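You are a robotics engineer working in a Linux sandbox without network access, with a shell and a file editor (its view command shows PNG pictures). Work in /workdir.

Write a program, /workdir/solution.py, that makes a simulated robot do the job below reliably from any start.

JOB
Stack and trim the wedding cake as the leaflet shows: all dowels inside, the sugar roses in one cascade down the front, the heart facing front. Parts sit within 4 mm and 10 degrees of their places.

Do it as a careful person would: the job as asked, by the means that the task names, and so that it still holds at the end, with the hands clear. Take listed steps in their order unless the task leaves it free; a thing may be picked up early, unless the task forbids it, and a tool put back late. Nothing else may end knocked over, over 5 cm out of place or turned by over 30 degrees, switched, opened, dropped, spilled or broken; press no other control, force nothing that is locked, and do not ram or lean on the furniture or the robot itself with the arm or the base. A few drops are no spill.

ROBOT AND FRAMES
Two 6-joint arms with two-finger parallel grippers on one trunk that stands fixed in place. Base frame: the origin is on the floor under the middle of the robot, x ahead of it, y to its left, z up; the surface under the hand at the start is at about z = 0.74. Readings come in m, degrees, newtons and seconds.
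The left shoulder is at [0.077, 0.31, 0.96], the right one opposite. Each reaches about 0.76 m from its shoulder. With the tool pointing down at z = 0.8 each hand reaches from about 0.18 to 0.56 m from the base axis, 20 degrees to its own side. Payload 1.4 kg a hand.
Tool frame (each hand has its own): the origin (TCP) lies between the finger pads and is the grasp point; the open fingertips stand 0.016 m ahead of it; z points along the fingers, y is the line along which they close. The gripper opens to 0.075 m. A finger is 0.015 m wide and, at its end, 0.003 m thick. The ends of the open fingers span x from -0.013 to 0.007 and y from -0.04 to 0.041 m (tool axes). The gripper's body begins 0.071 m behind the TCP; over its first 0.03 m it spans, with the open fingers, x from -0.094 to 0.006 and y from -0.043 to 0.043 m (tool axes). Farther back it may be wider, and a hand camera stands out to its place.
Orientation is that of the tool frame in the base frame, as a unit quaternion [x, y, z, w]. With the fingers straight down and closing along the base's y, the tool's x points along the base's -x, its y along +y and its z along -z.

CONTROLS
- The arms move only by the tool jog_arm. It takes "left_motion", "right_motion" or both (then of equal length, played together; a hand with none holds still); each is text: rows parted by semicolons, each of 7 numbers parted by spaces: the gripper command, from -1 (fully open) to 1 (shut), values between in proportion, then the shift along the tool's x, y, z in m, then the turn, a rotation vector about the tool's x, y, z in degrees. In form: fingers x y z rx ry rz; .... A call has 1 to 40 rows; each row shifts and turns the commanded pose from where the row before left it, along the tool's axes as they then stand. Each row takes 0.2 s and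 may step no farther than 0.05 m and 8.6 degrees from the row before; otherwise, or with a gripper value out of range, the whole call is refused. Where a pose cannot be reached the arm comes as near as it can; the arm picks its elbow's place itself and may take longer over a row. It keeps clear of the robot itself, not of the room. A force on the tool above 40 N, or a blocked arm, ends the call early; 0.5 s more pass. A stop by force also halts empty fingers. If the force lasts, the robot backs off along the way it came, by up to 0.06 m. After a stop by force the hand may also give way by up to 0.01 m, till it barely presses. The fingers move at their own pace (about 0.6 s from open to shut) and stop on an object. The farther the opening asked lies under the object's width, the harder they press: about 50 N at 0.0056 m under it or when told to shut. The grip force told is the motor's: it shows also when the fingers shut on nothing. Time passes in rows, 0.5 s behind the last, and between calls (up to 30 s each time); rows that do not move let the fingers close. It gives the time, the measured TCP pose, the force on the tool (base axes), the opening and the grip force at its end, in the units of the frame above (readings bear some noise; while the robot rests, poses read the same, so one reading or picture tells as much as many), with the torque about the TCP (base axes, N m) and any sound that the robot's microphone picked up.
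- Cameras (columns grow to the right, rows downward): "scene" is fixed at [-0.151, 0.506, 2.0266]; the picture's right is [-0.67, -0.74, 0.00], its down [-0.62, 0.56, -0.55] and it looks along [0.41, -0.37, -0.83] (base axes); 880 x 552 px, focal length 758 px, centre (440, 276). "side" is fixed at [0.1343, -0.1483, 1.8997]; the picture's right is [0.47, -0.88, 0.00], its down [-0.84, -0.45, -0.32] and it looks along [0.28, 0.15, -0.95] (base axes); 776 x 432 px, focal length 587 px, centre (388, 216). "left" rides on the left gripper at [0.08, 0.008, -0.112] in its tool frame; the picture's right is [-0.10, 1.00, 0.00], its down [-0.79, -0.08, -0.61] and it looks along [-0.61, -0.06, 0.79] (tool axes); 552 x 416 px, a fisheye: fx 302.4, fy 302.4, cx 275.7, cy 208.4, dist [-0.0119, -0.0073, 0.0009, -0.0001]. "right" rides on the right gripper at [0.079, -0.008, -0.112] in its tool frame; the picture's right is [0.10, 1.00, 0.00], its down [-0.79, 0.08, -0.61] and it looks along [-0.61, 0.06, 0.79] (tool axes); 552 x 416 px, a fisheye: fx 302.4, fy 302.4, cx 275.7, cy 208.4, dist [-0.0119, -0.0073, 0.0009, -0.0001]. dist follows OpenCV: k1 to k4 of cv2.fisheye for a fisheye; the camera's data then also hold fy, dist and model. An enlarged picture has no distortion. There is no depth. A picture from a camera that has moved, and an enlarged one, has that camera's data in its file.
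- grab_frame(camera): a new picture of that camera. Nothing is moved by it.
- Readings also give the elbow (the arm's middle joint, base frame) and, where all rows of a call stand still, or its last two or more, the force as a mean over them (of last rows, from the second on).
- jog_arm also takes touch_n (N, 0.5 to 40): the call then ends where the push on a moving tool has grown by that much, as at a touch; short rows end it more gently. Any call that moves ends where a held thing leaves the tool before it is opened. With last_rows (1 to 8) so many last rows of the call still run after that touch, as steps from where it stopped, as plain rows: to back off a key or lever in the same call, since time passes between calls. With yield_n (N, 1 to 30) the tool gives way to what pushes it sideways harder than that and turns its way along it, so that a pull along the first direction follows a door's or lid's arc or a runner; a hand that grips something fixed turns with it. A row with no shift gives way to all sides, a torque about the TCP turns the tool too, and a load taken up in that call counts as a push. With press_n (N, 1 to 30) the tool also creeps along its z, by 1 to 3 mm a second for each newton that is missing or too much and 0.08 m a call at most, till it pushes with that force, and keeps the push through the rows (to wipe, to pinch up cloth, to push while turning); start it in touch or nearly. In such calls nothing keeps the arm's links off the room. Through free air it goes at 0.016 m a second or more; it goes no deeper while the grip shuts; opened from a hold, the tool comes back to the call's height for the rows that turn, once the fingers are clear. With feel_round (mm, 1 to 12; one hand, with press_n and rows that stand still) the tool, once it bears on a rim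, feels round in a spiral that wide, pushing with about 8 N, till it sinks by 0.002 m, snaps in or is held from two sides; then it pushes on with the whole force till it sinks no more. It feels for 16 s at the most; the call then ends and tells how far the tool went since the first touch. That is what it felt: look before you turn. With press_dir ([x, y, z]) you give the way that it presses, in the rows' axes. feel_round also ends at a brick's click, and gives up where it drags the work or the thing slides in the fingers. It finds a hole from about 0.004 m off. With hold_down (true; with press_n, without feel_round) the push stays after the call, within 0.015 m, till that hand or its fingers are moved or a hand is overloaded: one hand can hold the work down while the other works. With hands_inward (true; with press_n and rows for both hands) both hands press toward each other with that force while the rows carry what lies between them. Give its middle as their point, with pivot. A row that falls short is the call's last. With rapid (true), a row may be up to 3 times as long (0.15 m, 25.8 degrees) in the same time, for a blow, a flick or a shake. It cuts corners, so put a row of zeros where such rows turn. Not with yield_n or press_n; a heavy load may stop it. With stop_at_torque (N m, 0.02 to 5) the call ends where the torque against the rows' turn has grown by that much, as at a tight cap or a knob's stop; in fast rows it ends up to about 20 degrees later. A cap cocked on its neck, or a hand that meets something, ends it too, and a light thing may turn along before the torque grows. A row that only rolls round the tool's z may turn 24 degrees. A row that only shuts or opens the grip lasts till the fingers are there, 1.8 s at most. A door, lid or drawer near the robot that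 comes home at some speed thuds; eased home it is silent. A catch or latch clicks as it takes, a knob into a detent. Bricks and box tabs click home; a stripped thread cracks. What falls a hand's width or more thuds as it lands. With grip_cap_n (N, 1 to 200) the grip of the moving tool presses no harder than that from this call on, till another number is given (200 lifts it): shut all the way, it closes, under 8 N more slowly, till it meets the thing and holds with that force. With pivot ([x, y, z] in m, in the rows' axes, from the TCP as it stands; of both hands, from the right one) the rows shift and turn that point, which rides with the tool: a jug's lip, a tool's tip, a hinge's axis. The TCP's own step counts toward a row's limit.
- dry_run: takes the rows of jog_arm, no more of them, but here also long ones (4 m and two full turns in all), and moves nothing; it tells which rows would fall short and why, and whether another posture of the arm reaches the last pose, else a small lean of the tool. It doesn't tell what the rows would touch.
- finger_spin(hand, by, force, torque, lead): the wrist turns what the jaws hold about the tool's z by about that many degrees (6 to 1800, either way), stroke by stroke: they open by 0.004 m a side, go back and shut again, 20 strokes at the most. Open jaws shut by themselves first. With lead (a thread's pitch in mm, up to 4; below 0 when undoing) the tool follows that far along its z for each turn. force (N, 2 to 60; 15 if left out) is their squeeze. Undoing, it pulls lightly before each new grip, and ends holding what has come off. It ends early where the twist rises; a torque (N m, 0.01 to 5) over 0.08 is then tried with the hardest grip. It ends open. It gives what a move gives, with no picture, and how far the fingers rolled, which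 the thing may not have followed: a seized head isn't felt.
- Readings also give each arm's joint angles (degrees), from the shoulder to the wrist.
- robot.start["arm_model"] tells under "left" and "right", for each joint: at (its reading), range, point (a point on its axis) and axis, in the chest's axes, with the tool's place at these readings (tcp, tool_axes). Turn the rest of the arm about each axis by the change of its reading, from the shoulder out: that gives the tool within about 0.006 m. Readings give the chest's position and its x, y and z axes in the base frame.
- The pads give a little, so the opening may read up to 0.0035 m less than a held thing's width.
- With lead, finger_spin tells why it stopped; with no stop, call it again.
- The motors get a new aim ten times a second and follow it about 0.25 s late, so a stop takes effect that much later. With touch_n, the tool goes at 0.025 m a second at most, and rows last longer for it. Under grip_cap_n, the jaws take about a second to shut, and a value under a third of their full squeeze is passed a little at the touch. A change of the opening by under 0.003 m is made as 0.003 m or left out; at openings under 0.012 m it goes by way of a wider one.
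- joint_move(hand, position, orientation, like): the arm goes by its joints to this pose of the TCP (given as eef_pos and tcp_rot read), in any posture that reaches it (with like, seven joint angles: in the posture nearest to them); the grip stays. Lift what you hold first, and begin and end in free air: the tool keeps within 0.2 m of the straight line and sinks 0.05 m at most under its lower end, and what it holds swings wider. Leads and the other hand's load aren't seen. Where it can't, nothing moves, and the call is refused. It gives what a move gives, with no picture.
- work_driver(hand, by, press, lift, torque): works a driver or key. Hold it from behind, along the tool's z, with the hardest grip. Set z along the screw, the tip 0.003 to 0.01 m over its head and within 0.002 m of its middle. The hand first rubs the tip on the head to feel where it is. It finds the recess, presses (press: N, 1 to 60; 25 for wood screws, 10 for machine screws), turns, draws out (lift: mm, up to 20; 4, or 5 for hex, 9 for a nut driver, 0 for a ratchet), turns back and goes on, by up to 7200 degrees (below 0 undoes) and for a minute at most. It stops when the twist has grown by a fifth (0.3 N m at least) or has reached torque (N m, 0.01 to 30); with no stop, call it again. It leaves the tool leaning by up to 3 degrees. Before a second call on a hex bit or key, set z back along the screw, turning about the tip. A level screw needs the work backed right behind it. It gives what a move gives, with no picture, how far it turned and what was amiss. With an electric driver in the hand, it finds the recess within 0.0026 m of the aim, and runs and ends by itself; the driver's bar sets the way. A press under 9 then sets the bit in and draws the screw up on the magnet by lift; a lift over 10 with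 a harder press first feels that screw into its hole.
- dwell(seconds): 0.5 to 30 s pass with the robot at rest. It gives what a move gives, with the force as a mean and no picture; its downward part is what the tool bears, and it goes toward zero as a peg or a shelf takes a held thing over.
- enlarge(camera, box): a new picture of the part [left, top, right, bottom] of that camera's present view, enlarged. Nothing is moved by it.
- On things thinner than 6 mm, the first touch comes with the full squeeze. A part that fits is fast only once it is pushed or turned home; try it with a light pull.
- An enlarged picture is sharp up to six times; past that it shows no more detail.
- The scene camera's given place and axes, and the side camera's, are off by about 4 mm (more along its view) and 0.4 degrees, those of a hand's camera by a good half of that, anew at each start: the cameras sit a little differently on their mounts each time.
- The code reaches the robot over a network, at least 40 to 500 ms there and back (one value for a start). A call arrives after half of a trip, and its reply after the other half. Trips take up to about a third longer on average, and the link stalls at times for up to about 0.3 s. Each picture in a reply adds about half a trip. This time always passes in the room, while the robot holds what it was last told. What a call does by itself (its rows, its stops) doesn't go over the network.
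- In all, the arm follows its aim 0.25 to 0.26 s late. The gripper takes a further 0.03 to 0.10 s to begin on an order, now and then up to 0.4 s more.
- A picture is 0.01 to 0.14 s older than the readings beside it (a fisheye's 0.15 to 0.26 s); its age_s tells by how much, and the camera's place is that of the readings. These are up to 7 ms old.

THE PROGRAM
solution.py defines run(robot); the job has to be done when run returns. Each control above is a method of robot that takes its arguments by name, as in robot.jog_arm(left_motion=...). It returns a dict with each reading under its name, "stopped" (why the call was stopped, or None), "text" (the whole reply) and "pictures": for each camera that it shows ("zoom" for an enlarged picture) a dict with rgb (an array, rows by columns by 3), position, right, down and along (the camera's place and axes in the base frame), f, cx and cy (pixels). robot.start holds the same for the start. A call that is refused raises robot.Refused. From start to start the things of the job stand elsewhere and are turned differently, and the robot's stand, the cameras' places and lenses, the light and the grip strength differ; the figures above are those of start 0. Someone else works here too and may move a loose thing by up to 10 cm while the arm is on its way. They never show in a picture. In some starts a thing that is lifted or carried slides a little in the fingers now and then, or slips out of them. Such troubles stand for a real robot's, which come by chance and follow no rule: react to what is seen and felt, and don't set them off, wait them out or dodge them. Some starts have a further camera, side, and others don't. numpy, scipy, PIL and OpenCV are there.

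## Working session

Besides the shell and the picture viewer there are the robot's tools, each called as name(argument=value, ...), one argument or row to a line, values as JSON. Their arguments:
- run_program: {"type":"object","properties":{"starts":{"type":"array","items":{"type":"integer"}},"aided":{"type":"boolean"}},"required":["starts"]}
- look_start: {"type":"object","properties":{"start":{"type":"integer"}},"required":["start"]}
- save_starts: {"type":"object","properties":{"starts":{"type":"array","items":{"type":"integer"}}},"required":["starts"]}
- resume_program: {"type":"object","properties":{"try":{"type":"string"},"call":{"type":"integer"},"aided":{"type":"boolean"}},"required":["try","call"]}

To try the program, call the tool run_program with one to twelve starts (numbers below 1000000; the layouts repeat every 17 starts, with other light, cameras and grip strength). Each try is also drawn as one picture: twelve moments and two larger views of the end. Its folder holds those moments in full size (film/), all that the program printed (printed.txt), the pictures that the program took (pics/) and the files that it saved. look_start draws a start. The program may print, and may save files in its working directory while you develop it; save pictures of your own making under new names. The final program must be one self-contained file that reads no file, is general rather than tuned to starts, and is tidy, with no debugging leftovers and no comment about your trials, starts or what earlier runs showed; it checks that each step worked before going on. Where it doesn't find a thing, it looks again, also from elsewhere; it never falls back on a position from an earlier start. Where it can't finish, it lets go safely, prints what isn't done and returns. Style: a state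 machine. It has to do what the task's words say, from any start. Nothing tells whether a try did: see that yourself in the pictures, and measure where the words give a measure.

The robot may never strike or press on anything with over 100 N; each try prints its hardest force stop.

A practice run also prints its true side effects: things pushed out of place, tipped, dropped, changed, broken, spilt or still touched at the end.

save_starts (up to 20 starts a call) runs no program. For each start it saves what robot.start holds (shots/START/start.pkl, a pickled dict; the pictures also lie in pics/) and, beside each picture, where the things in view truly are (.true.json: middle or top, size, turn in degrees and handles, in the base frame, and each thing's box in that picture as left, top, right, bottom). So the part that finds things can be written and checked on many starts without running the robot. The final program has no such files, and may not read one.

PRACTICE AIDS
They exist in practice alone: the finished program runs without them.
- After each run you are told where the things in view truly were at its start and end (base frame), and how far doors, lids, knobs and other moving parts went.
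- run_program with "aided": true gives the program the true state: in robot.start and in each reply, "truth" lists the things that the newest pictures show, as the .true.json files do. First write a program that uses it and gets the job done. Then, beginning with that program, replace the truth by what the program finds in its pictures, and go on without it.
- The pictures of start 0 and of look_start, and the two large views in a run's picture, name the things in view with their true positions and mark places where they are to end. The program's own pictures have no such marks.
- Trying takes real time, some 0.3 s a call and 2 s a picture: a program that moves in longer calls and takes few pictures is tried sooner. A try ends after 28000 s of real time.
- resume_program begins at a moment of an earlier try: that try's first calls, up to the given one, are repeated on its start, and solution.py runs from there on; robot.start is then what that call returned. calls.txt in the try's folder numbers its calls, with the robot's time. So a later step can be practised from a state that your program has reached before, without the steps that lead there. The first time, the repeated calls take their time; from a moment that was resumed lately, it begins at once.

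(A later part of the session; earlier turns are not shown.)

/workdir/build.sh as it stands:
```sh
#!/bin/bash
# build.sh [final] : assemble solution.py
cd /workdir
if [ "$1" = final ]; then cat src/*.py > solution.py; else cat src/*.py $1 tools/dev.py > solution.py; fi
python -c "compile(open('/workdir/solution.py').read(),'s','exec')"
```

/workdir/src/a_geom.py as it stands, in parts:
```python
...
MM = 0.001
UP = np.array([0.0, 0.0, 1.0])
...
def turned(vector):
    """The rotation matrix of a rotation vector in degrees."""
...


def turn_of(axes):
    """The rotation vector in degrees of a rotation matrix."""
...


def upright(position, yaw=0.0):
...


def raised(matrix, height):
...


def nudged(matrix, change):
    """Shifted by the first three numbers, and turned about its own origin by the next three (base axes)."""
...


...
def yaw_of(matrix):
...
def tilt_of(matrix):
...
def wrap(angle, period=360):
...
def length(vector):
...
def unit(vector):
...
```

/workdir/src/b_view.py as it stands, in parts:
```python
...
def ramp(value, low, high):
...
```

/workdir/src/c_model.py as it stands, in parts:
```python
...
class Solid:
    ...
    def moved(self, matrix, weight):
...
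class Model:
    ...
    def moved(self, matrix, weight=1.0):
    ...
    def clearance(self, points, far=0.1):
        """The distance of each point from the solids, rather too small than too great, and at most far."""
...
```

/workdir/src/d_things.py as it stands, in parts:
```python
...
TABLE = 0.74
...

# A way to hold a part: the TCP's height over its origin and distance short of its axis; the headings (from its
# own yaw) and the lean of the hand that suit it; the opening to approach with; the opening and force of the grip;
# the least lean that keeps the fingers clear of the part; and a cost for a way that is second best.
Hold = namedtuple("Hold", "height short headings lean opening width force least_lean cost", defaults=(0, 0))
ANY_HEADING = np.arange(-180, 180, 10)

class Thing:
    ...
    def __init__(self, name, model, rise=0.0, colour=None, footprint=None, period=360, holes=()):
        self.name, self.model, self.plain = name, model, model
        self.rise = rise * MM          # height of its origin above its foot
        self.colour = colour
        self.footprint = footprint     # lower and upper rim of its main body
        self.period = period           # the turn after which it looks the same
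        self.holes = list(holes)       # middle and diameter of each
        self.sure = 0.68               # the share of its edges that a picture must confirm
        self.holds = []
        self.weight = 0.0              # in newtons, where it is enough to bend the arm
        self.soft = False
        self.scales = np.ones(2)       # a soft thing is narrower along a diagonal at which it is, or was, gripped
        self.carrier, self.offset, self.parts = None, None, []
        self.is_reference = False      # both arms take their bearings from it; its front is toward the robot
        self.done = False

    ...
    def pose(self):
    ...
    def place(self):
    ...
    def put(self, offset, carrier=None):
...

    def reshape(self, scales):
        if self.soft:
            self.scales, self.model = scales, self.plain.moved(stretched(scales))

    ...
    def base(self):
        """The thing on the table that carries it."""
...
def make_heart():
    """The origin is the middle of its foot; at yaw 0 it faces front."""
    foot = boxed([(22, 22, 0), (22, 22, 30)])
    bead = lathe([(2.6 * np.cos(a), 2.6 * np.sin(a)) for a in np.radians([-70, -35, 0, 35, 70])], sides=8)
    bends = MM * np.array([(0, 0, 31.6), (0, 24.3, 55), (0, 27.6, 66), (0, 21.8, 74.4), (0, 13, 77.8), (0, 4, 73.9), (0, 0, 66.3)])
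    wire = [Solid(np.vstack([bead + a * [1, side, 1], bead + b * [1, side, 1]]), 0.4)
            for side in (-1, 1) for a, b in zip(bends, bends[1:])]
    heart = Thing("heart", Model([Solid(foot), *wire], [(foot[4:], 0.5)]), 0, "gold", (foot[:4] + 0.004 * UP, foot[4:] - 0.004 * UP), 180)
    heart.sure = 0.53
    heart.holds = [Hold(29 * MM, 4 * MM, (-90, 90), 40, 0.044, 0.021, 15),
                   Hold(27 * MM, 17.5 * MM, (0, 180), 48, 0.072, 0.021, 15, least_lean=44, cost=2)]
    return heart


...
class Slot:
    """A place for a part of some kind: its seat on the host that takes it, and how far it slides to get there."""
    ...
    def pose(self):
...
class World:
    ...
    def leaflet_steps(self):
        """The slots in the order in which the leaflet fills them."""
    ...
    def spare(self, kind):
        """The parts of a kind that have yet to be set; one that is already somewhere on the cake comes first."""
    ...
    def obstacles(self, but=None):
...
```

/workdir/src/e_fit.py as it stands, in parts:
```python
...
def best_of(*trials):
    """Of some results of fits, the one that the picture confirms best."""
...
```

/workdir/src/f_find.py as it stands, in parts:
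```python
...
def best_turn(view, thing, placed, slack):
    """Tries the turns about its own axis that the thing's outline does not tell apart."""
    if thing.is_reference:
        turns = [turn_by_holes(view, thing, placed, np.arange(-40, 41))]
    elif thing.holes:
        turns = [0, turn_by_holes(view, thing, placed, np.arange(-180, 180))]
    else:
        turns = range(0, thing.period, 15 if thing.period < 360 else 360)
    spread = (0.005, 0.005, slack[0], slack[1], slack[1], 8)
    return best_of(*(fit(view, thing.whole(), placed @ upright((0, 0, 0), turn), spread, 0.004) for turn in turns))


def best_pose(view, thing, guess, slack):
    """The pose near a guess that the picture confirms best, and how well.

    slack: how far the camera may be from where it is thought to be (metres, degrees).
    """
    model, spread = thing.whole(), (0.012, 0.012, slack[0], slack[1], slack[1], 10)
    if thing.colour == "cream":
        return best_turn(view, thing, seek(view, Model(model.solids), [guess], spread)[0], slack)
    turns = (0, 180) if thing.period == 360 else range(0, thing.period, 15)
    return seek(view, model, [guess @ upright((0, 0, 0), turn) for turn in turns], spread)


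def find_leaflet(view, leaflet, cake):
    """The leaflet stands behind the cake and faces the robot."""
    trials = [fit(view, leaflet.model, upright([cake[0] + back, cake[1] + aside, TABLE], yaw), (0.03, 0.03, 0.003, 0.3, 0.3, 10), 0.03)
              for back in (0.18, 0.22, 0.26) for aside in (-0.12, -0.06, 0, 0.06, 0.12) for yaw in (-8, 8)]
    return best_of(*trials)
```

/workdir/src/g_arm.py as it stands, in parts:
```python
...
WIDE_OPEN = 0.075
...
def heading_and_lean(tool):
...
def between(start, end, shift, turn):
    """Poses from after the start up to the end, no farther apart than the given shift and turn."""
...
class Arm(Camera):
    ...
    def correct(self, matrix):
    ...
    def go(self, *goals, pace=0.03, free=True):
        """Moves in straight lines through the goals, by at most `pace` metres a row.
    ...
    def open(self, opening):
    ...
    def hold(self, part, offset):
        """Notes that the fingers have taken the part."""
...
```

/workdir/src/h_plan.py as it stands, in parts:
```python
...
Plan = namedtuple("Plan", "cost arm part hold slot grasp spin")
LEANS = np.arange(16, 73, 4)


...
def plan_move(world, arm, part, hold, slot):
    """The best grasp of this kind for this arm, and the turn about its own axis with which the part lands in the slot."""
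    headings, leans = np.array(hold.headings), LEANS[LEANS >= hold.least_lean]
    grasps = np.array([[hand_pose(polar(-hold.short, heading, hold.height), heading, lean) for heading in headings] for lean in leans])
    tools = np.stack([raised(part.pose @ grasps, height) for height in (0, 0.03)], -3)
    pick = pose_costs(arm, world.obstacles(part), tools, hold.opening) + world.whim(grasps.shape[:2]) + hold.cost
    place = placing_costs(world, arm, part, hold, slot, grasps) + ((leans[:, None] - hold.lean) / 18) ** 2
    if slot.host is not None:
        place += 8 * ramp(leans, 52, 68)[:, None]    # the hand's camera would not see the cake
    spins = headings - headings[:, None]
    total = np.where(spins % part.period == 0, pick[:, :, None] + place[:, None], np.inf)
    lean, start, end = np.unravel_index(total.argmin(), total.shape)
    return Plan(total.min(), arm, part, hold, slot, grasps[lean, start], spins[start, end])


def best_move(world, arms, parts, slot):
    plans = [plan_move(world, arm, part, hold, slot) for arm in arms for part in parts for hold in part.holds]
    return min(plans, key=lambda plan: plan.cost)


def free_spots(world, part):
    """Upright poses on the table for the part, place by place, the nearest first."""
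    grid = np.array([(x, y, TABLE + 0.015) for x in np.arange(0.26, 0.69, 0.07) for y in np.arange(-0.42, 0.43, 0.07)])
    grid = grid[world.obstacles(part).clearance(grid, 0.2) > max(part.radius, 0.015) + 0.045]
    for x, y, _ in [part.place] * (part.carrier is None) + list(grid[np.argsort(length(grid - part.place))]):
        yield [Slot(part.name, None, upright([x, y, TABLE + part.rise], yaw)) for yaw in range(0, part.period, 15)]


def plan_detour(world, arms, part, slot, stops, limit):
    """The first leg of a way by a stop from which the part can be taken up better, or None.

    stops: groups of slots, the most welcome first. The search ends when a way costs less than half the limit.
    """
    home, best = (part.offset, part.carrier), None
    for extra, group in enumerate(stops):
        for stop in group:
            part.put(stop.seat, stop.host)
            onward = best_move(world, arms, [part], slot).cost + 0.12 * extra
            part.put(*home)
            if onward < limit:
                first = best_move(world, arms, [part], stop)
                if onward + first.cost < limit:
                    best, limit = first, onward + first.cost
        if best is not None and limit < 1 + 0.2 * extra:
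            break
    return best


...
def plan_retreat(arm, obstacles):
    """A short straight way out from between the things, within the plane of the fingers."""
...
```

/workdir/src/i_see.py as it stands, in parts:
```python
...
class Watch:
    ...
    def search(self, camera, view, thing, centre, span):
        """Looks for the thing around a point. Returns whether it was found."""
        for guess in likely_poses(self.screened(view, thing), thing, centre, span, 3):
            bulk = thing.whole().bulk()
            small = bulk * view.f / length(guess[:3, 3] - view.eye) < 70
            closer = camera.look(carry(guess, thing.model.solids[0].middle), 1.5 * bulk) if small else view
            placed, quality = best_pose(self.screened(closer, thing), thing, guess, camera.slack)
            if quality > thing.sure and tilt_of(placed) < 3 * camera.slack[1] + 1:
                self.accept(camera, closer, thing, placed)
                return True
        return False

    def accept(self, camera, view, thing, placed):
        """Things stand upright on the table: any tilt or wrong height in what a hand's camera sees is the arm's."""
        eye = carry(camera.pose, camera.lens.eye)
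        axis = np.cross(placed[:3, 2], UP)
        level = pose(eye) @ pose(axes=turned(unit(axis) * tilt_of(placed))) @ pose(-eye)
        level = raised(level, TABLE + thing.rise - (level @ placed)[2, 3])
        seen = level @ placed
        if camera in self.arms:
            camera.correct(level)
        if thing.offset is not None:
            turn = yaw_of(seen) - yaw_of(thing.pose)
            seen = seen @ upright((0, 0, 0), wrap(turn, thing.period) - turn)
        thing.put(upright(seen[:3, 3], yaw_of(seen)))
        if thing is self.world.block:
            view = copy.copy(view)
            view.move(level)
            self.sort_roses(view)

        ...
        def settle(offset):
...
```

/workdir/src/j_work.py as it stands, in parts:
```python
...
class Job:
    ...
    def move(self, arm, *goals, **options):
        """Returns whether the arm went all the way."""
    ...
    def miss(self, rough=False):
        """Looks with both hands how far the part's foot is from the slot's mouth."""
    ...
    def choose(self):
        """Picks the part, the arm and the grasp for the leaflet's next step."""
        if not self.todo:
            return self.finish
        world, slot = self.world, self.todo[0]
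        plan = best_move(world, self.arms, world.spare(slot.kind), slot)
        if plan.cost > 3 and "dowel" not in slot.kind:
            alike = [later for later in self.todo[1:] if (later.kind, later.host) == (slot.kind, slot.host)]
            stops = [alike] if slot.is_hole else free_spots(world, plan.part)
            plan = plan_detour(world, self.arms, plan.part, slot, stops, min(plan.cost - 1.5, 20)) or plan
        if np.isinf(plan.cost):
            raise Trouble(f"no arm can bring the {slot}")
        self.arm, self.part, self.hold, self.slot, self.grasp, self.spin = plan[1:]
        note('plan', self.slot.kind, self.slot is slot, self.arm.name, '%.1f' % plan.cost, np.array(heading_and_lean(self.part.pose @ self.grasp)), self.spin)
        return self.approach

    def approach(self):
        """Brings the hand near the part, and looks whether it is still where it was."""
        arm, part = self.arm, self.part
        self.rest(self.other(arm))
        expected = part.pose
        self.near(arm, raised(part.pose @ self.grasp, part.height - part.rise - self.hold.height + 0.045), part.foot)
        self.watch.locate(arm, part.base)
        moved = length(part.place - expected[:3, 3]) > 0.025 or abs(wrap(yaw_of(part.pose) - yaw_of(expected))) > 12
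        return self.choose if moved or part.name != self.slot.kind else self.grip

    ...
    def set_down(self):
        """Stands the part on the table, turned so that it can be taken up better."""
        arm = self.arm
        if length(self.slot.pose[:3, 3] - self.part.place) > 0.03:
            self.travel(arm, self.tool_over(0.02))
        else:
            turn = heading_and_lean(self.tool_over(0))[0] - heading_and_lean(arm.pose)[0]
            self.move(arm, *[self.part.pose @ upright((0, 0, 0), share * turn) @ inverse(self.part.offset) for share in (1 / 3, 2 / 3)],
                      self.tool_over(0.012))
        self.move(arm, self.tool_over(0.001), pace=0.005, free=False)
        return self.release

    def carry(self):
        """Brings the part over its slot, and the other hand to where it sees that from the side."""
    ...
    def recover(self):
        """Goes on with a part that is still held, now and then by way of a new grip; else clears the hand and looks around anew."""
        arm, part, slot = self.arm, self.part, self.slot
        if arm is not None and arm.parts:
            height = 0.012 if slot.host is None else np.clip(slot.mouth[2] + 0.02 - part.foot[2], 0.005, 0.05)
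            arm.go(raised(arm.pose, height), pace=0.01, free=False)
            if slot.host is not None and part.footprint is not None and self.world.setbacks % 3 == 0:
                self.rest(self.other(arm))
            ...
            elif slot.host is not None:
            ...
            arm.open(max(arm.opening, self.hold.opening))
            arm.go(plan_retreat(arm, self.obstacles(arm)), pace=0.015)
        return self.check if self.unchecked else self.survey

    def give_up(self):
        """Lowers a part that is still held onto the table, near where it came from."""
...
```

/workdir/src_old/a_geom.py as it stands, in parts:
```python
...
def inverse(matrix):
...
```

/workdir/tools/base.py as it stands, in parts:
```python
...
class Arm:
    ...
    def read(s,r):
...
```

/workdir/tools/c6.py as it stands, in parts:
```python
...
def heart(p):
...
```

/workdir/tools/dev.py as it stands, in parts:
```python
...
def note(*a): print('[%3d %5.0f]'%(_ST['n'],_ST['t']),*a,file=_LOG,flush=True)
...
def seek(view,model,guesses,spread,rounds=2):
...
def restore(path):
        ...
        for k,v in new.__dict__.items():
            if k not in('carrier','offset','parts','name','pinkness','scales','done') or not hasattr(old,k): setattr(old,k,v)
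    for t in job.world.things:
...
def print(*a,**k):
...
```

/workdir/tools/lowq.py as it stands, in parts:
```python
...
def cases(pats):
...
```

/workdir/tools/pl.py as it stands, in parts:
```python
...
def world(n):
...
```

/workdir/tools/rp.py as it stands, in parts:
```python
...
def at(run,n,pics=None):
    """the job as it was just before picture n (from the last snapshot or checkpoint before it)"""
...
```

View /workdir/my/m1.png

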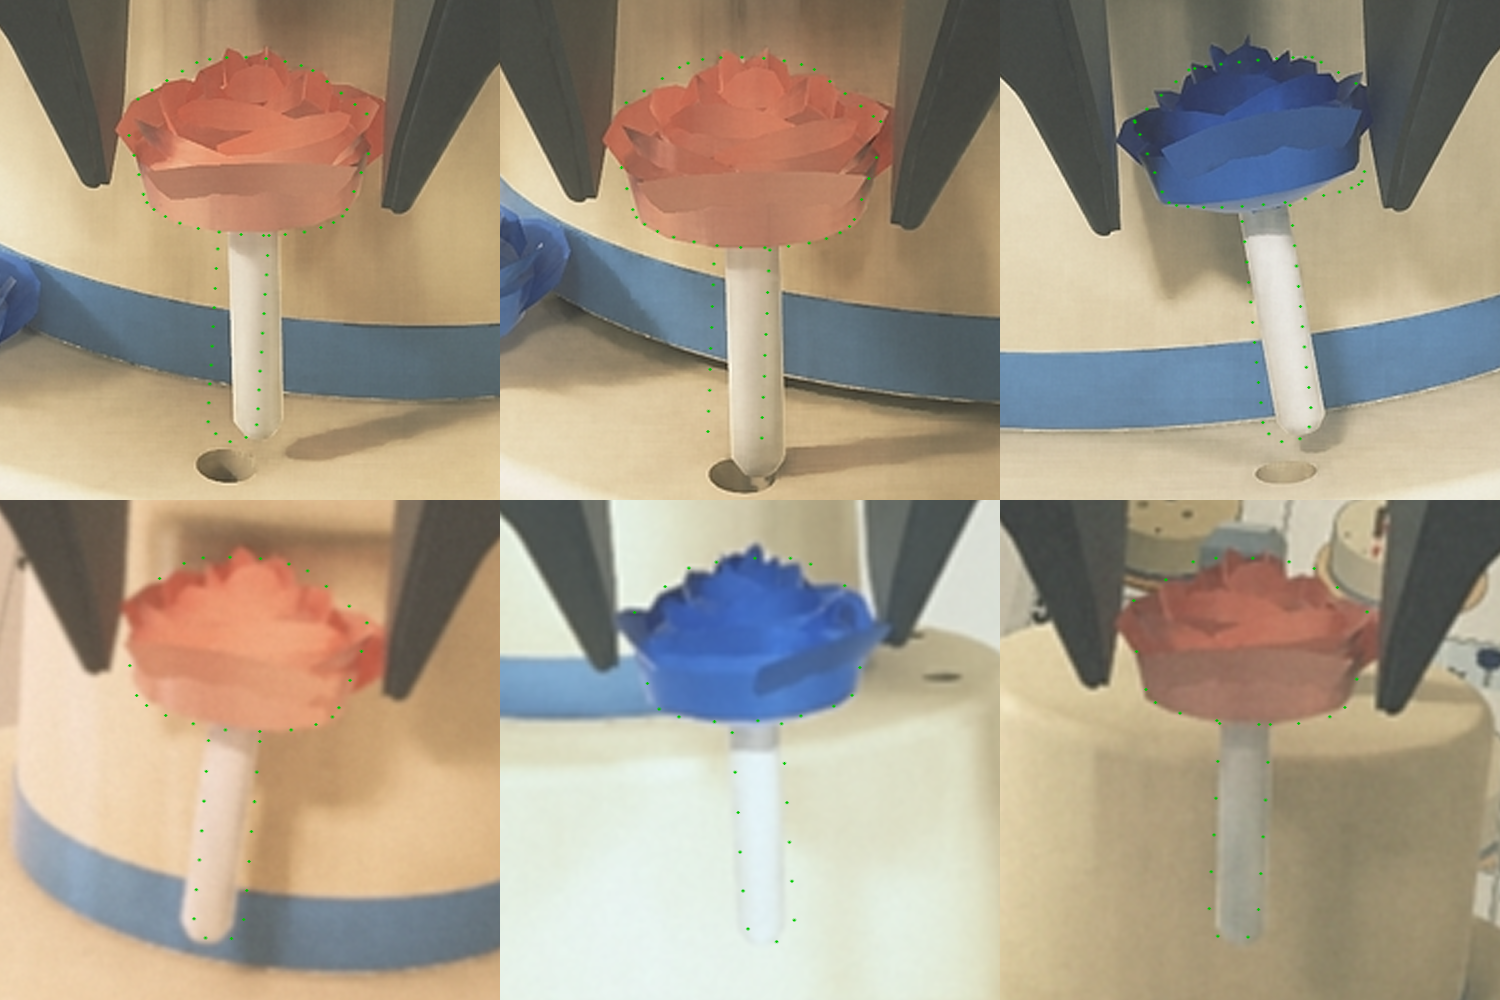

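```bash
cd /workdir && python - <<'EOF'
import sys; sys.path.insert(0,'tools'); from ed import *
between('src/i_see.py',"        qualities, found = settle(part.offset)\n","        _ST['both']",'''        qualities, found = settle(part.offset)
        for index, pivot, play in ((1, (0, 1, 0), (0.008, 0.0005, 0.008, 1, 5, 1)), (0, (0, 0, 1), (0.0005, 0.002, 0.0005, 4, 1, 4))):
            if qualities[2 + index] < 0.7:    # the part may have slid or turned in the fingers
                view = copy.copy(bare[index])
                view.move(inverse(tool))
                turns = [pose(axes=turned(np.multiply(pivot, angle))) for angle in (0, -6, 6, -12, 12, -20, 20, -30, 30)]
                start = part.offset if index else found[2]
                trial = settle(seek(view, part.model.moved(start), turns[:9 if index else 5], play)[0] @ start)
                note('SEEK', index, qualities * 10, trial[0] * 10)
                if trial[0].sum() > qualities.sum() + 0.15:
                    qualities, found = trial
''')
EOF
cat > tools/bt.py <<'EOF'
"""replay see_together on logged cases"""
import sys; sys.path.insert(0,'/workdir/tools')
from lowq import cases
exec(open('/workdir/tools/rp.py').read())
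lim=float(sys.argv[1]); step=int(sys.argv[2]); k=0
for run,n,kind,st,q in cases(sys.argv[3:]):
    if q[2]>=lim or not os.path.exists('/workdir/runs/%s/ck/%d.pkl'%(run,n-2)): continue
    k+=1
    if k%step: continue
    job=at(run,n-1); old=job.part.offset; t=_time.process_time()
    try: m=job.miss(rough=st=='carry')
    except Trouble: m=np.zeros(3)
    print(run[-4:],n,kind[:2],st[0],(q*100).astype(int),(_ST['both'][0]*100).astype(int),'miss',m*1000,'tilt %.1f'%tilt_of(job.part.pose),'%.1fs'%(_time.process_time()-t),flush=True)
EOF
python tools/bt.py 0.5 1 '044*' '045*' '050*'
```

```text
t205 418 bl c [95 91 48 86] [96 91 48 86] miss [-16.4   8.7  27.5] tilt 1.8 0.8s
t208 218 me e [96 93 44 82] [96 92 45 82] miss [ 0.8  0.1 -1.7] tilt 1.6 0.3s
t220 253 me e [93 90 49 86] [93 90 50 86] miss [-0.9 -1.  -1.5] tilt 2.3 0.3s
t220 283 sh a [90 90 49 76] [90 90 49 76] miss [1.1 1.  2.6] tilt 1.0 0.7s
t220 587 pi c [91 88 20 66] [89 88 73 66] miss [-14.  -18.   43.1] tilt 1.9 0.8s
t220 590 pi c [90 74 31 77] [90 74 58 83] miss [-0.   4.1 11.3] tilt 3.7 0.9s
t210 243 sh e [98 95 47 82] [98 95 73 80] miss [-1.2 -0.3 -5.5] tilt 1.7 0.7s
t211 243 me e [92 91 36 79] [92 89 35 80] miss [-0.3 -0.7 -1.7] tilt 1.5 0.3s
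t214 201 me e [94 91 36 60] [94 90 36 60] miss [ 0. -1. -2.] tilt 0.5 1.0s
t214 228 sh c [95 95 46 67] [95 95 46 67] miss [ 0.8 -0.4  7.5] tilt 0.6 1.2s
t214 297 sh a [92 89 45 96] [91 89 70 96] miss [ 1.2 -1.   7.7] tilt 1.2 0.7s
t214 378 bl c [94 85 27 75] [94 84 57 71] miss [-15.8   7.7  50.1] tilt 2.8 0.5s
t215 229 me e [96 95 46 73] [96 95 46 74] miss [ 0.4  0.1 -1.7] tilt 0.9 0.3s
t216 250 me e [95 94 45 74] [96 93 45 74] miss [ 0.2  0.2 -1.6] tilt 1.0 0.3s
t217 250 me e [90 90 48 72] [90 89 47 72] miss [ 0.1 -0.9 -1.6] tilt 1.9 0.4s
t225 269 me e [94 94 41 66] [94 94 41 67] miss [ 0.   0.6 -1.7] tilt 2.0 1.1s
t225 344 sh a [96 93 48 96] [96 93 48 96] miss [ 3.9  0.9 12.1] tilt 0.6 0.7s
1021 210 me e [95 91 40 69] [95 91 40 69] miss [-0.4 -0.  -1.3] tilt 1.0 1.1s
1023 261 me e [95 95 49 78] [95 95 46 78] miss [ 0.4  0.3 -1.7] tilt 1.9 0.3s
1023 475 pi c [94 91 34 74] [96 94 80 81] miss [-27.   -1.   41.7] tilt 6.0 0.8s
1023 478 pi c [92 88 34 69] [94 87 80 88] miss [-0.5 -2.9 10.8] tilt 5.3 1.0s
1023 481 pi a [90 92 27 75] [90 91 76 87] miss [-0.3 -3.6  4. ] tilt 5.0 0.8s
1023 491 pi c [96 91 31 72] [97 93 80 82] miss [-19.1  -2.3  46.4] tilt 4.4 0.7s
1023 494 pi c [93 90 34 68] [95 89 78 89] miss [ 0.3 -2.2 11.4] tilt 5.2 1.0s
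1023 497 pi a [92 90 34 77] [92 90 73 87] miss [-0.3 -3.7  3.9] tilt 5.0 0.7s
1023 500 pi e [75 77 35 89] [72 76 84 87] miss [ 0.1 -3.1 -1.5] tilt 4.9 0.7s
1023 503 pi e [91 88 36 72] [91 89 84 91] miss [-0.4 -3.8  6.8] tilt 4.8 0.7s
1023 506 pi a [91 91 28 73] [91 90 85 89] miss [ 0.1 -2.8  5. ] tilt 4.8 0.7s
1023 516 pi c [96 94 34 83] [96 94 79 88] miss [-20.9  -3.1  46.8] tilt 3.8 0.7s
1023 519 pi c [94 90 17 69] [95 90 83 80] miss [ 0.3 -4.3  9.7] tilt 4.6 1.5s
1023 522 pi a [91 91 27 75] [91 91 85 82] miss [ 0.7 -3.   4.8] tilt 4.5 0.8s
1023 532 pi c [90 93 41 70] [91 94 79 81] miss [-19.5  -2.9  44. ] tilt 4.3 0.7s
1023 535 pi c [89 90 28 74] [90 90 79 77] miss [-0.6 -4.3 11.8] tilt 3.8 1.0s
1023 538 pi a [87 93 30 74] [86 91 82 80] miss [-0.3 -4.8  5.3] tilt 4.5 0.7s
1023 548 pi c [91 93 32 68] [91 93 84 75] miss [-19.6  -1.9  47.4] tilt 4.2 0.8s
1023 551 pi c [91 90 33 68] [93 90 75 78] miss [-0.4 -3.   9.9] tilt 4.2 0.9s
1023 554 pi a [89 92 30 81] [91 92 82 88] miss [ 0.6 -3.5  2.8] tilt 4.0 0.7s
1023 557 pi e [71 68 23 88] [72 70 83 89] miss [ 1.4 -2.1 -2.7] tilt 3.8 0.7s
1023 567 pi c [94 90 38 76] [95 93 83 79] miss [-22.5  -3.6  45.1] tilt 5.1 0.8s
1023 570 pi c [93 87 39 69] [95 87 69 81] miss [-0.3 -3.8 13. ] tilt 4.1 0.9s
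1023 573 pi a [90 89 47 80] [91 88 83 83] miss [-0.6 -3.6  3.1] tilt 3.8 0.7s
1023 576 pi a [90 90 42 78] [89 89 82 83] miss [-1.  -3.4  2.9] tilt 4.3 0.7s
1023 579 pi e [90 91 33 91] [91 90 77 87] miss [-0.4 -1.  -6.2] tilt 4.0 0.8s
1027 235 me e [91 92 44 87] [91 92 43 87] miss [ 0.3  0.6 -2. ] tilt 1.3 0.4s
1027 474 bl c [97 94 12 80] [97 93 63 83] miss [-28.1   4.3  43.5] tilt 9.2 0.4s
1027 477 bl c [92 89 20 70] [94 90 75 78] miss [-4.8 -0.5 11.4] tilt 6.2 1.0s
1027 480 bl a [88 90 36 81] [87 90 75 86] miss [-2.1 -1.4  4.7] tilt 6.4 0.9s
1027 483 bl e [88 86 35 71] [89 87 67 71] miss [-1.3 -0.5 -7.2] tilt 6.4 1.7s
1031 538 pi c [94 94 44 82] [94 94 71 83] miss [-11.  -12.6  44.5] tilt 3.6 0.4s
```

```bash
cd /workdir && python tools/bt.py 0.7 1 '045*' '050*' > my/bt.txt; wc -l my/bt.txt; python - <<'EOF'
import re,glob
for l in open('/workdir/my/bt.txt'):
    a,b=[list(map(int,x.split())) for x in re.findall(r'\[([^\]]*)\]',l)[:2]]
    if a[2]>=50 and abs(sum(b)-sum(a))>10:
        run,n=l.split()[:2]; f=glob.glob('/workdir/runs/0[45][05]*%s/log.txt'%run.strip('t'))[-1]
        old=[x for x in open(f) if re.match(r'\[ *%s .*\] miss'%n,x)]
        print(re.sub(' +',' ',l.strip()),'| was',re.sub(' +',' ',old[0].split('miss')[1].strip()) if old else '')
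EOF
```

```text
275 my/bt.txt
t210 237 sh a [96 97 63 87] [96 97 77 89] miss [ 1.5 -0.2 3.8] tilt 1.0 0.6s | was [1.9 0.2 3.7] tilt 0.7 yaw 0.9
t212 552 bl c [86 94 65 52] [85 94 80 54] miss [-24.1 -2.4 47.1] tilt 1.8 0.8s | was [-23.7 -2.6 47. ] tilt 0.8 yaw -1.0
t213 289 sh a [90 94 60 90] [89 94 78 92] miss [0.9 0.3 4.5] tilt 0.2 0.7s | was [1. 0.5 4.5] tilt 0.3 yaw 0.2
t215 378 sm e [86 92 60 77] [85 93 84 90] miss [ 0.3 -0.2 -1.6] tilt 0.5 0.5s | was [ 0.6 -0.5 -1.8] tilt 0.3 yaw 2.0
t215 543 pi c [94 88 67 83] [94 88 81 88] miss [-13.8 -12.2 42.9] tilt 2.6 0.4s | was [-13.9 -12. 42.9] tilt 1.8 yaw -0.4
t215 581 bl c [89 89 54 51] [88 89 74 53] miss [-12.5 -12. 49.4] tilt 3.3 0.8s | was [-12.3 -12.2 49.3] tilt 3.2 yaw -0.2
t217 361 sh a [92 94 60 96] [92 94 75 96] miss [-1.2 -2. 11.6] tilt 2.4 0.6s | was [-1.3 -2.1 11.6] tilt 2.3 yaw 0.0
t217 616 bl c [91 84 60 77] [92 84 80 78] miss [-19.6 -16.5 44.3] tilt 1.6 0.4s | was [-19.8 -16.3 44.3] tilt 1.3 yaw -1.1
1021 240 sh a [94 96 64 82] [93 96 70 92] miss [-1.1 -0.5 4.1] tilt 0.7 0.8s | was [-1.4 -0.7 4.2] tilt 0.4 yaw -0.4
1021 364 sm e [96 93 65 75] [97 93 91 86] miss [ 0.2 -0. -1.9] tilt 0.3 0.6s | was [ 0. -0.4 -1.8] tilt 0.8 yaw 1.6
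1021 480 bl c [83 95 61 83] [85 95 80 89] miss [-12.7 2.8 19.8] tilt 1.0 1.0s | was [-12.7 2.5 19.8] tilt 1.9 yaw -0.1
1022 354 sh a [93 95 67 95] [94 95 85 95] miss [-1.5 -0.5 3.6] tilt 1.2 0.6s | was [-0.9 -0.2 3.5] tilt 0.4 yaw -0.2
1022 375 sh e [94 95 69 91] [94 95 83 93] miss [-0.6 0. -6.3] tilt 2.4 0.8s | was [ 0.3 0.6 -6.3] tilt 2.1 yaw 0.0
1022 427 sm e [71 95 67 80] [76 95 85 94] miss [ 0.1 0.2 -1.4] tilt 0.9 0.5s | was [-0.2 0.7 -1.4] tilt 1.3 yaw -2.3
1022 451 bl c [82 92 56 88] [85 94 72 88] miss [-14. 17.6 20.6] tilt 0.1 0.9s | was [-13.9 18.1 20.5] tilt 1.5 yaw 3.0
1022 601 bl c [82 89 51 51] [82 89 64 55] miss [-10.5 -19.5 43.2] tilt 3.3 0.9s | was [-10.8 -19.2 43.2] tilt 2.3 yaw -0.8
1025 277 sh a [94 98 65 72] [95 97 76 80] miss [-0.5 -0.3 -2.4] tilt 0.1 0.9s | was [-0.4 -0.1 -2.3] tilt 0.3 yaw 0.6
1025 280 sh e [91 98 56 78] [91 98 72 79] miss [ 0.4 -0.1 -3.3] tilt 1.4 0.8s | was [ 0. -0.6 -3.3] tilt 0.1 yaw 0.6
1026 349 sh a [95 93 57 96] [95 93 86 94] miss [ 1.5 -0.4 4. ] tilt 0.6 0.6s | was [2.3 0.1 3.9] tilt 0.5 yaw -0.4
1026 550 pi c [93 95 61 83] [94 95 81 86] miss [-16.5 -18.5 45.8] tilt 3.7 0.4s | was [-16.6 -18. 45.8] tilt 2.8 yaw -0.2
1029 482 pi c [94 94 62 78] [95 94 78 79] miss [-18.4 -3.2 51.6] tilt 3.9 0.4s | was [-18.2 -2.7 51.4] tilt 2.8 yaw 0.1
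1030 635 bl e [78 74 57 80] [78 74 74 84] miss [-0.1 0. -8.9] tilt 0.6 0.9s | was [-0.2 0.1 -8.9] tilt 0.4 yaw -0.3
1031 541 pi c [94 93 62 70] [93 93 80 75] miss [-1.4 -5.5 7.7] tilt 2.8 0.8s | was [-1.5 -5.2 7.7] tilt 2.0 yaw -0.2
1032 269 sh a [93 97 55 70] [93 97 67 74] miss [-2.3 -0.3 -1.6] tilt 1.1 0.8s | was [-1.6 0.1 -1.4] tilt 0.1 yaw -0.0
```

```bash
cd /workdir && cp -r src src_old/v27; for f in runs/04[45]*/log.txt runs/050*/log.txt; do grep -E "(search|locate|register) .*heart" $f | sed -E 's/^\[ *[0-9]+ +[0-9]+\] //; s/search (..)[a-z]* heart None q/S\1-/; s/search (..)[a-z]* heart .* q/S\1+/; s/locate .* heart q ([0-9.]+).*/L\1/; s/register .* heart q ([0-9.]+).*/r\1/; s/ //g; s/0\.//' | tr '\n' ' '; echo; done | cut -c1-150
```

```text
Ssc+76 L82 r81 r84 r92 r91 L85 L79 r81 r89 r87 
Ssc+76 L81 r85 r77 r84 r88 
Ssc+80 L83 r81 r87 r83 
Ssc+81 L82 r83 r85 r89 
Ssc+80 L80 r80 r79 r88 
Ssc+80 L85 r81 r86 r88 
Ssc+81 L79 r80 r86 r88 r91 r78 r90 
Ssc+72 L85 r84 r88 r87 
Ssc+79 L84 r78 r85 r86 
Ssc+86 L91 r80 r86 r86 
Ssc+79 L82 r84 r83 r86 r88 
Ssc+76 L83 r79 r85 r89 
Ssc+81 L78 r79 r84 r86 L84 L81 r85 r87 r88 
Ssc+81 L87 r81 r85 r86 
Ssc+79 L81 r79 r81 r82 
Ssc+76 L85 r84 r85 r87 
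Ssc+76 L87 r80 r85 r90 
Ssc+83 L81 r80 r88 r92 
Ssc+78 L83 r80 r82 r85 
Ssc+80 L79 r79 r82 r87 L82 L81 r79 r89 r85 
Ssc+79 L74 r82 r88 r86 r73 
Ssc+78 L77 r84 r89 r89 Ssc-31 Ssi-43 Sle-34 Sri-48 Sle-02 Ssc-33 Ssi-41 Sri-00 Ssc-28 Ssi-44 Sle-32 Ssc-28 Ssi-44 Sri-23 Ssc-29 Ssi-42 Sle+54 
Ssc+84 L80 r86 r86 r90 
Ssc+80 L72 L87 r85 r84 r86 
Ssc+77 L83 r77 r81 r90 
Ssc+80 L81 r81 r87 r86 r88 
Ssc+82 L80 r83 r89 r91 
Ssc-27 Ssi+68 L81 r85 r87 r83 
Ssc+73 L90 r82 r84 r87 
Ssc+78 L81 r79 r83 r81 r81 r81 r81 r82 
Ssc-17 Ssi+68 L81 r78 r85 r84 
```

```bash
cd /workdir && python - <<'EOF'
import sys; sys.path.insert(0,'tools'); from ed import *
D='src/d_things.py'
between(D,"# A way to hold a part:","ANY_HEADING =",'''# A way to hold a part: the TCP's height over its origin and distance short of its axis; the headings (from its
# own yaw) and the lean of the hand that suit it; the opening to approach with; the opening and force of the grip;
# the leans that keep the fingers clear of the part; and a cost for a way that is second best.
Hold = namedtuple("Hold", "height short headings lean opening width force leans cost", defaults=(range(16, 73, 4), 0))
''')
sub(D,'''        self.holds = []
''','''        self.holds = []
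        self.falls = []                # the ways in which it comes to lie if it topples, as changes from standing
''')
sub(D,'''    def reshape(self, scales):''','''    def fall_at(self, placed):
        """How it lies on the table in this pose: one of its falls, or no change if it stands."""
        return min([np.eye(4), *self.falls], key=lambda fall: tilt_of(placed @ inverse(fall)))

    def stances(self, fall):
        """All its turns on one spot of the table, if it lies in this way."""
        return [upright((0, 0, 0), yaw) @ fall for yaw in range(0, 360 if tilt_of(fall) else self.period, 15)]

    def reshape(self, scales):''')
between(D,"    heart.sure = 0.53","    return heart",'''    heart.sure = 0.6
    heart.falls = [pose(height * MM * UP, turned(turn)) @ pose(-15 * MM * UP) for turn, height in (((0, 100, 0), 13.4), ((74, 0, 0), 14.8))]
    heart.holds = [Hold(29 * MM, 4 * MM, (-90, 90), 40, 0.044, 0.021, 15),
                   Hold(27 * MM, 17.5 * MM, (0, 180), 48, 0.072, 0.021, 15, range(44, 73, 4), 2),
                   Hold(15 * MM, 16 * MM, (0, 90, 180, -90), 105, 0.05, 0.021, 15, range(76, 131, 6)),    # only to turn it as it lies
                   Hold(15 * MM, -16 * MM, (0, 90, 180, -90), -75, 0.05, 0.021, 15, range(-110, -45, 6))]
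''')
F='src/f_find.py'
sub(F,"        turns = range(0, thing.period, 15 if thing.period < 360 else 360)","        turns = range(0, thing.period, 15) if thing.period < 360 and not tilt_of(thing.fall_at(placed)) else [0]")
between(F,"    turns = (0, 180) if thing.period == 360","\n\ndef find_leaflet",'''    if not thing.falls:
        return seek(view, model, [guess, guess @ upright((0, 0, 0), 180)], spread)
    return best_of(*(seek(view, model, guess @ thing.stances(fall), spread) for fall in (np.eye(4), *thing.falls)))
''')
I='src/i_see.py'
sub(I,"            if quality > thing.sure and tilt_of(placed) < 3 * camera.slack[1] + 1:","            if quality > thing.sure and tilt_of(placed @ inverse(thing.fall_at(placed))) < 3 * camera.slack[1] + 1:")
between(I,'''        """Things stand upright on the table''',"        if thing is self.world.block:",'''        """Things rest squarely on the table: any tilt or wrong height in what a hand's camera sees is the arm's."""
        eye, fall = carry(camera.pose, camera.lens.eye), thing.fall_at(placed)
        placed = placed @ inverse(fall)
        level = pose(eye) @ pose(axes=turned(unit(np.cross(placed[:3, 2], UP)) * tilt_of(placed))) @ pose(-eye)
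        level = raised(level, TABLE + thing.rise - (level @ placed)[2, 3])
        seen = level @ placed
        if camera in self.arms:
            camera.correct(level)
        if thing.offset is not None and not tilt_of(fall):
            turn = yaw_of(seen) - yaw_of(thing.pose)
            seen = seen @ upright((0, 0, 0), wrap(turn, thing.period) - turn)
        thing.put(upright(seen[:3, 3], yaw_of(seen)) @ fall)
''')
H='src/h_plan.py'
sub(H,'LEANS = np.arange(16, 73, 4)\n','')
sub(H,"np.array(hold.headings), LEANS[LEANS >= hold.least_lean]","np.array(hold.headings), np.array(hold.leans)")
sub(H,"        place += 8 * ramp(leans, 52, 68)[:, None]    # the hand's camera would not see the cake","        place += np.where((leans > 0) & (leans < 73), 8 * ramp(leans, 52, 68), np.inf)[:, None]    # the hand's camera has to see the cake")
between(H,"def free_spots","\n\ndef plan_detour",'''def free_spots(world, part):
    """Poses on the table for the part, standing or lying as it does now, place by place, the nearest first."""
    fall = part.fall_at(part.pose)
    grid = np.array([(x, y, TABLE + 0.015) for x in np.arange(0.26, 0.69, 0.07) for y in np.arange(-0.42, 0.43, 0.07)])
    grid = grid[world.obstacles(part).clearance(grid, 0.2) > (part.height if tilt_of(fall) else max(part.radius, 0.015)) + 0.045]
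    for x, y, _ in [(part.pose @ inverse(fall))[:3, 3]] * (part.carrier is None and not tilt_of(fall)) + list(grid[np.argsort(length(grid - part.place))]):
        yield [Slot(part.name, None, pose([x, y, TABLE + part.rise]) @ stance) for stance in part.stances(fall)]
''')
J='src/j_work.py'
sub(J,'''        if np.isinf(plan.cost):
''','''        if np.isinf(plan.cost):
            if not plan.part.base.is_reference:
                plan.part.base.put(None)
''')
sub(J,"abs(wrap(yaw_of(part.pose) - yaw_of(expected))) > 12","length(turn_of((inverse(expected) @ part.pose)[:3, :3])) > 12")
sub(J,'''[self.part.pose @ upright((0, 0, 0), share * turn) @ inverse(self.part.offset) for share in (1 / 3, 2 / 3)]''','''[nudged(self.part.pose, [0, 0, 0, 0, 0, share * turn]) @ inverse(self.part.offset) for share in (1 / 3, 2 / 3)]''')
sub(J,'''            arm.go(plan_retreat(arm, self.obstacles(arm)), pace=0.015)
        return self.check if''','''            arm.go(plan_retreat(arm, self.obstacles(arm)), pace=0.015)
        if arm is not None:
            arm.open(WIDE_OPEN)
        return self.check if''')
EOF
grep -n "LEANS\|least_lean" src/*.py tools/*.py | head; cat tools/mc.py; cat tools/pl.py | head -30
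```

```text
tools/mh.py:9:        G=np.array([hand_pose(polar(-hold.short,heading,hold.height),heading,lean) for lean in LEANS]); T=part.pose@G
tools/mr.py:11:            G=np.array([[hand_pose(polar(-hold.short,h,hold.height),h,l) for h in hold.headings] for l in LEANS[LEANS>=hold.least_lean]])
"""planner on mixed layouts: mc.py from to"""
exec(open('/workdir/tools/pl.py').read().split("if __name__=='__main__':\n  for n")[0])
import contextlib,io
with contextlib.redirect_stdout(io.StringIO()): BASE=[world(n) for n in range(17)]
def sample(seed):
    g=np.random.default_rng(seed); n=g.integers(17); W0,A=BASE[n]; W=World(); W.large.put(W0.large.pose); W.leaflet.put(W0.leaflet.pose)
    for r,c in zip(W.roses,'blue pink blue blue pink'.split()): r.name=c+' rose'
    for key in ('rack','block','medium','small','heart'):
        th=getattr(W,key)
        for k in range(3000):
            V=BASE[g.integers(17)][0]; o=getattr(V,key); p=o.place+(W.large.place-V.large.place)*[0,g.uniform(),0]+[*g.normal(0,0.025,2),0]
            yaw=yaw_of(o.pose)+g.normal(0,6) if key in('rack','block') else g.uniform(-180,180)
            if p[0]<0.25 or abs(p[1])>0.56 or length((p-A[int(p[1]<0)].root)[:2])>(0.69 if key=='small' else 0.58): continue
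            T=upright(p,yaw); pts=carry(T,along_loop(th.footprint[0],0.01)[0])
            if W.obstacles().clearance(np.vstack([pts,pts*[1,1,0]+[0,0,0.775]])).min()>0.03: th.put(T); break
        else: return sample(seed+100000)
    return W,A
if __name__=='__main__':
  for seed in range(int(sys.argv[1]),int(sys.argv[2])):
    W,A=sample(seed); S=W.leaflet_steps(); line='%3d c%s'%(seed,W.large.place[:2]*100); t0=time.time()
    for a in A: a.opening=0.014
    for slot in S:
      where=W.spare(slot.kind)[0].place[:2]*100
      for leg in range(3):
        P=best_move(W,A,W.spare(slot.kind),slot); c=P.cost
        if P.cost>3 and 'dowel' not in slot.kind:
            stops=free_spots(W,P.part) if not slot.is_hole else [[s for s in S[S.index(slot)+1:] if s.kind==slot.kind and s.host is slot.host]]
            P=plan_detour(W,A,P.part,slot,stops,min(P.cost-1.5,20)) or P
        if P.cost>5.5 or leg==2: line+=' |%s%s %s %s%.1f lean %.0f'%(slot.kind[:7],'' if P.slot is slot else '*',where,P.arm.name[0],P.cost,heading_and_lean(P.grasp)[1])
        P.part.put(P.slot.seat,P.slot.host)
        if P.slot is slot: P.part.done=True; break
    print(line,'%.0fs'%(time.time()-t0),flush=True)
exec(open('/workdir/tools/s1.py').read().split("if __name__")[0])
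np.set_printoptions(precision=0)
LAST=[0]
def note(*a): LAST[0]=a[1]
class FR:
    def __init__(s,n): s.start=pickle.load(open('/workdir/shots/%d/start.pkl'%n,'rb'))
SV=pickle.load(open('/workdir/my/survey.pkl','rb'))
CAKE=[(.45,-.1),(.4,.1),(.45,-.1),(.4,-.1),(.45,-.1),(.45,-.1),(.4,-.05),(.4,.05),(.45,-.1),(.45,-.05),(.4,.05),(.45,-.1),(.45,-.1),(.4,-.05),(.45,-.05),(.5,0),(.45,0)]
def world(n):
    W=World(); R=FR(n); tp=true_poses(n); W.large.put(upright([*CAKE[n],0.85]))
    for key in ('medium','small','rack','block','heart'):
        th=getattr(W,key)
        if key in tp: th.put(upright([*tp[key][0][:2],TABLE+th.rise],tp[key][1]))
        else:
            T,q=max((SV[n,c,key] for c in('scene','side')),key=lambda x:x[1])
            if q<0.6:
                r=[t for t in truth(n) if 'rose' in t['name']]; print('block?',q,[(t['name'][:4],t['centre'],t['yaw']) for t in r])
            th.put(upright([*T[:2,3],TABLE+th.rise],yaw_of(T)))
    for r,c in zip(W.roses,'blue pink blue blue pink'.split()): r.name=c+' rose'
    fn='/workdir/my/leaf%d.npy'%n
    if not os.path.exists(fn): np.save(fn,max((find_leaflet(View(R.start['pictures'][c]),W.leaflet,W.large.place) for c in('scene','side')),key=lambda t:t[1])[0])
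    W.leaflet.put(np.load(fn)); return W,[Arm(R,'left'),Arm(R,'right')]
if __name__=='__main__':
  for n in map(int,sys.argv[1:]) if len(sys.argv)>1 else range(17):
    W,A=world(n); line='%2d'%n; t0=time.time(); S=W.leaflet_steps()
    for a in A: a.opening=0.014
    if os.environ.get('RH'):
        for r in W.roses: r.hold=r.hold._replace(height=float(os.environ['RH'].split(',')[0])*MM,short=float(os.environ['RH'].split(',')[1])*MM)
    for slot in S:
      for leg in range(2):
```

```bash
cd /workdir && cat > tools/mf.py <<'EOF'
"""planner on fallen hearts: mf.py from to"""
exec(open('/workdir/tools/pl.py').read().split("if __name__=='__main__':\n  for n")[0])
import contextlib,io
for seed in range(int(sys.argv[1]),int(sys.argv[2])):
    g=np.random.default_rng(seed)
    with contextlib.redirect_stdout(io.StringIO()): W,A=world(seed%17)
    S=W.leaflet_steps()
    for s in S[:-1]: p=W.spare(s.kind)[0]; p.put(s.seat,s.host); p.done=True
    h=W.heart; home=h.place; f=int(g.uniform()<0.2)
    for k in range(100):
        T=upright(home+[*g.normal(0,0.025,2),0],g.uniform(-180,180))@h.falls[f]
        if W.obstacles(h).clearance(np.vstack([s.points for s in h.model.moved(T).solids])).min()>0.002: break
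    h.put(T); slot=S[-1]; t0=time.time(); line='%3d %s at %s yaw %4.0f gap %2.0f'%(seed,'flat edge'.split()[f],h.place[:2]*100,yaw_of(T),1000*W.obstacles(h).clearance(carry(T,[[0,0,0.015]]))[0])
    for leg in range(4):
        P=best_move(W,A,[h],slot); c=P.cost
        if P.cost>3: P=plan_detour(W,A,P.part,slot,free_spots(W,h),min(P.cost-1.5,20)) or P
        line+=' |%s %s%.1f h%d lean %.0f %s'%('' if P.slot is slot else '* (%.0f) to %s'%(c,P.slot.pose[:2,3]*100),P.arm.name[0],P.cost,[x is P.hold for x in h.holds].index(True),heading_and_lean(P.grasp)[1],np.array(heading_and_lean(h.pose@P.grasp)))
        h.put(P.slot.seat,P.slot.host)
        if P.slot is slot: break
    print(line,'%.0fs'%(time.time()-t0),flush=True)
EOF
(timeout 550 python tools/mf.py 0 17 > my/a.txt &  timeout 550 python tools/mf.py 17 34 > my/b.txt; wait); cat my/a.txt my/b.txt | sed 's/  */ /g'
```

```text
 0 flat at [ 47. -52.] yaw -174 gap 100 |* (inf) to [ 34. -41.] r1.1 h3 lean -74 [ 6. 26.] | r7.1 h1 lean 56 [-135. -44.] 82s
 1 flat at [ 57. -32.] yaw 162 gap 80 |* (inf) to [ 55. -41.] r1.2 h3 lean -74 [-18. 26.] | r7.9 h1 lean 56 [-120. -44.] 99s
 2 flat at [ 59. -50.] yaw -147 gap 100 |* (inf) to [34. 15.] r1.8 h3 lean -62 [33. 38.] | l8.0 h1 lean 56 [-120. -44.] 79s
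 3 edge at [ 43. -48.] yaw 30 gap 87 |* (12) to [32. 13.] r0.4 h2 lean 106 [-60. 32.] | l3.4 h0 lean 52 [ 30. -22.] 67s
 4 flat at [ 61. -31.] yaw -151 gap 76 |* (inf) to [34. 15.] r0.6 h3 lean -68 [29. 32.] | l8.0 h1 lean 56 [-120. -44.] 80s
 5 flat at [ 35. -33.] yaw -77 gap 100 | r7.4 h1 lean 56 [-77. -44.] 37s
 6 flat at [ 28. -49.] yaw -45 gap 100 |* (15) to [ 33. -41.] r0.9 h2 lean 100 [-45. 0.] | r6.9 h1 lean 56 [-105. -44.] 46s
 7 flat at [ 62. -32.] yaw -99 gap 58 | linf h0 lean 16 [ -9. -121.] 45s
 17 flat at [ 46. -54.] yaw -47 gap 100 |* (inf) to [ 33. -41.] r1.3 h2 lean 112 [-47. 12.] | r6.8 h1 lean 56 [-105. -44.] 83s
 18 flat at [ 52. -30.] yaw -150 gap 73 |* (inf) to [ 48. -41.] r1.2 h3 lean -74 [30. 26.] | r7.7 h1 lean 56 [-120. -44.] 99s
 19 flat at [ 63. -48.] yaw -158 gap 100 |* (inf) to [34. 15.] r1.6 h3 lean -56 [22. 44.] | l8.0 h1 lean 56 [-120. -44.] 78s
 20 flat at [ 52. -47.] yaw 8 gap 53 |* (inf) to [ 33. -41.] r1.9 h2 lean 118 [ 8. 18.] | r6.8 h1 lean 56 [-105. -44.] 67s
 21 flat at [ 65. -40.] yaw -148 gap 100 |* (inf) to [34. 15.] r1.9 h3 lean -56 [32. 44.] | l8.0 h1 lean 56 [-120. -44.] 87s
 22 flat at [ 35. -38.] yaw 55 gap 100 |* (12) to [ 33. -34.] r1.2 h2 lean 100 [55. 0.] | r6.8 h1 lean 56 [-90. -44.] 75s
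 23 flat at [ 27. -43.] yaw -139 gap 97 | r7.0 h1 lean 56 [-139. -44.] 21s
```

```bash
cd /workdir && python - <<'EOF'
import sys; sys.path.insert(0,'tools'); from ed import *
D='src/d_things.py'
sub(D,'''        self.falls = []                # the ways in which it comes to lie if it topples, as changes from standing
''','''        self.falls = []                # the ways in which it comes to lie if it topples, as changes from standing
        self.turning_holds = []        # holds that only serve to turn it as it lies
''')
between(D,"    heart.holds = [","    return heart",'''    heart.holds = [Hold(29 * MM, 4 * MM, (-90, 90), 40, 0.044, 0.021, 15),
                   Hold(27 * MM, 17.5 * MM, (0, 180), 48, 0.072, 0.021, 15, range(44, 73, 4), 2)]
    heart.turning_holds = [Hold(15 * MM, 16 * MM, (0, 90, 180, -90), 105, 0.05, 0.021, 15, range(76, 131, 6)),
                           Hold(15 * MM, -16 * MM, (0, 90, 180, -90), -75, 0.05, 0.021, 15, range(-110, -45, 6))]
''')
H='src/h_plan.py'
sub(H,"        place += np.where((leans > 0) & (leans < 73), 8 * ramp(leans, 52, 68), np.inf)[:, None]    # the hand's camera has to see the cake","        place += 8 * ramp(leans, 52, 68)[:, None]    # the hand's camera would not see the cake")
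sub(H,'''    plans = [plan_move(world, arm, part, hold, slot) for arm in arms for part in parts for hold in part.holds]
''','''    plans = [plan_move(world, arm, part, hold, slot) for arm in arms for part in parts
             for hold in part.holds + part.turning_holds * (slot.host is None)]
''')
sub('tools/mf.py',"for x in h.holds]","for x in h.holds+h.turning_holds]")
sub('tools/dev.py',"if k not in('carrier','offset','parts','name','pinkness','scales','done')","if k not in('carrier','offset','parts','name','pinkness','scales','done')")
EOF
cat > x/e12.py <<'EOF'
def experiment(job,R):
    job.hold=job.part.holds[0]
    job.run(job.recover)
EOF
./build.sh x/e12.py; echo /workdir/runs/050_start1023/ck/695.pkl > resume.txt
```

```text
(no output)
```

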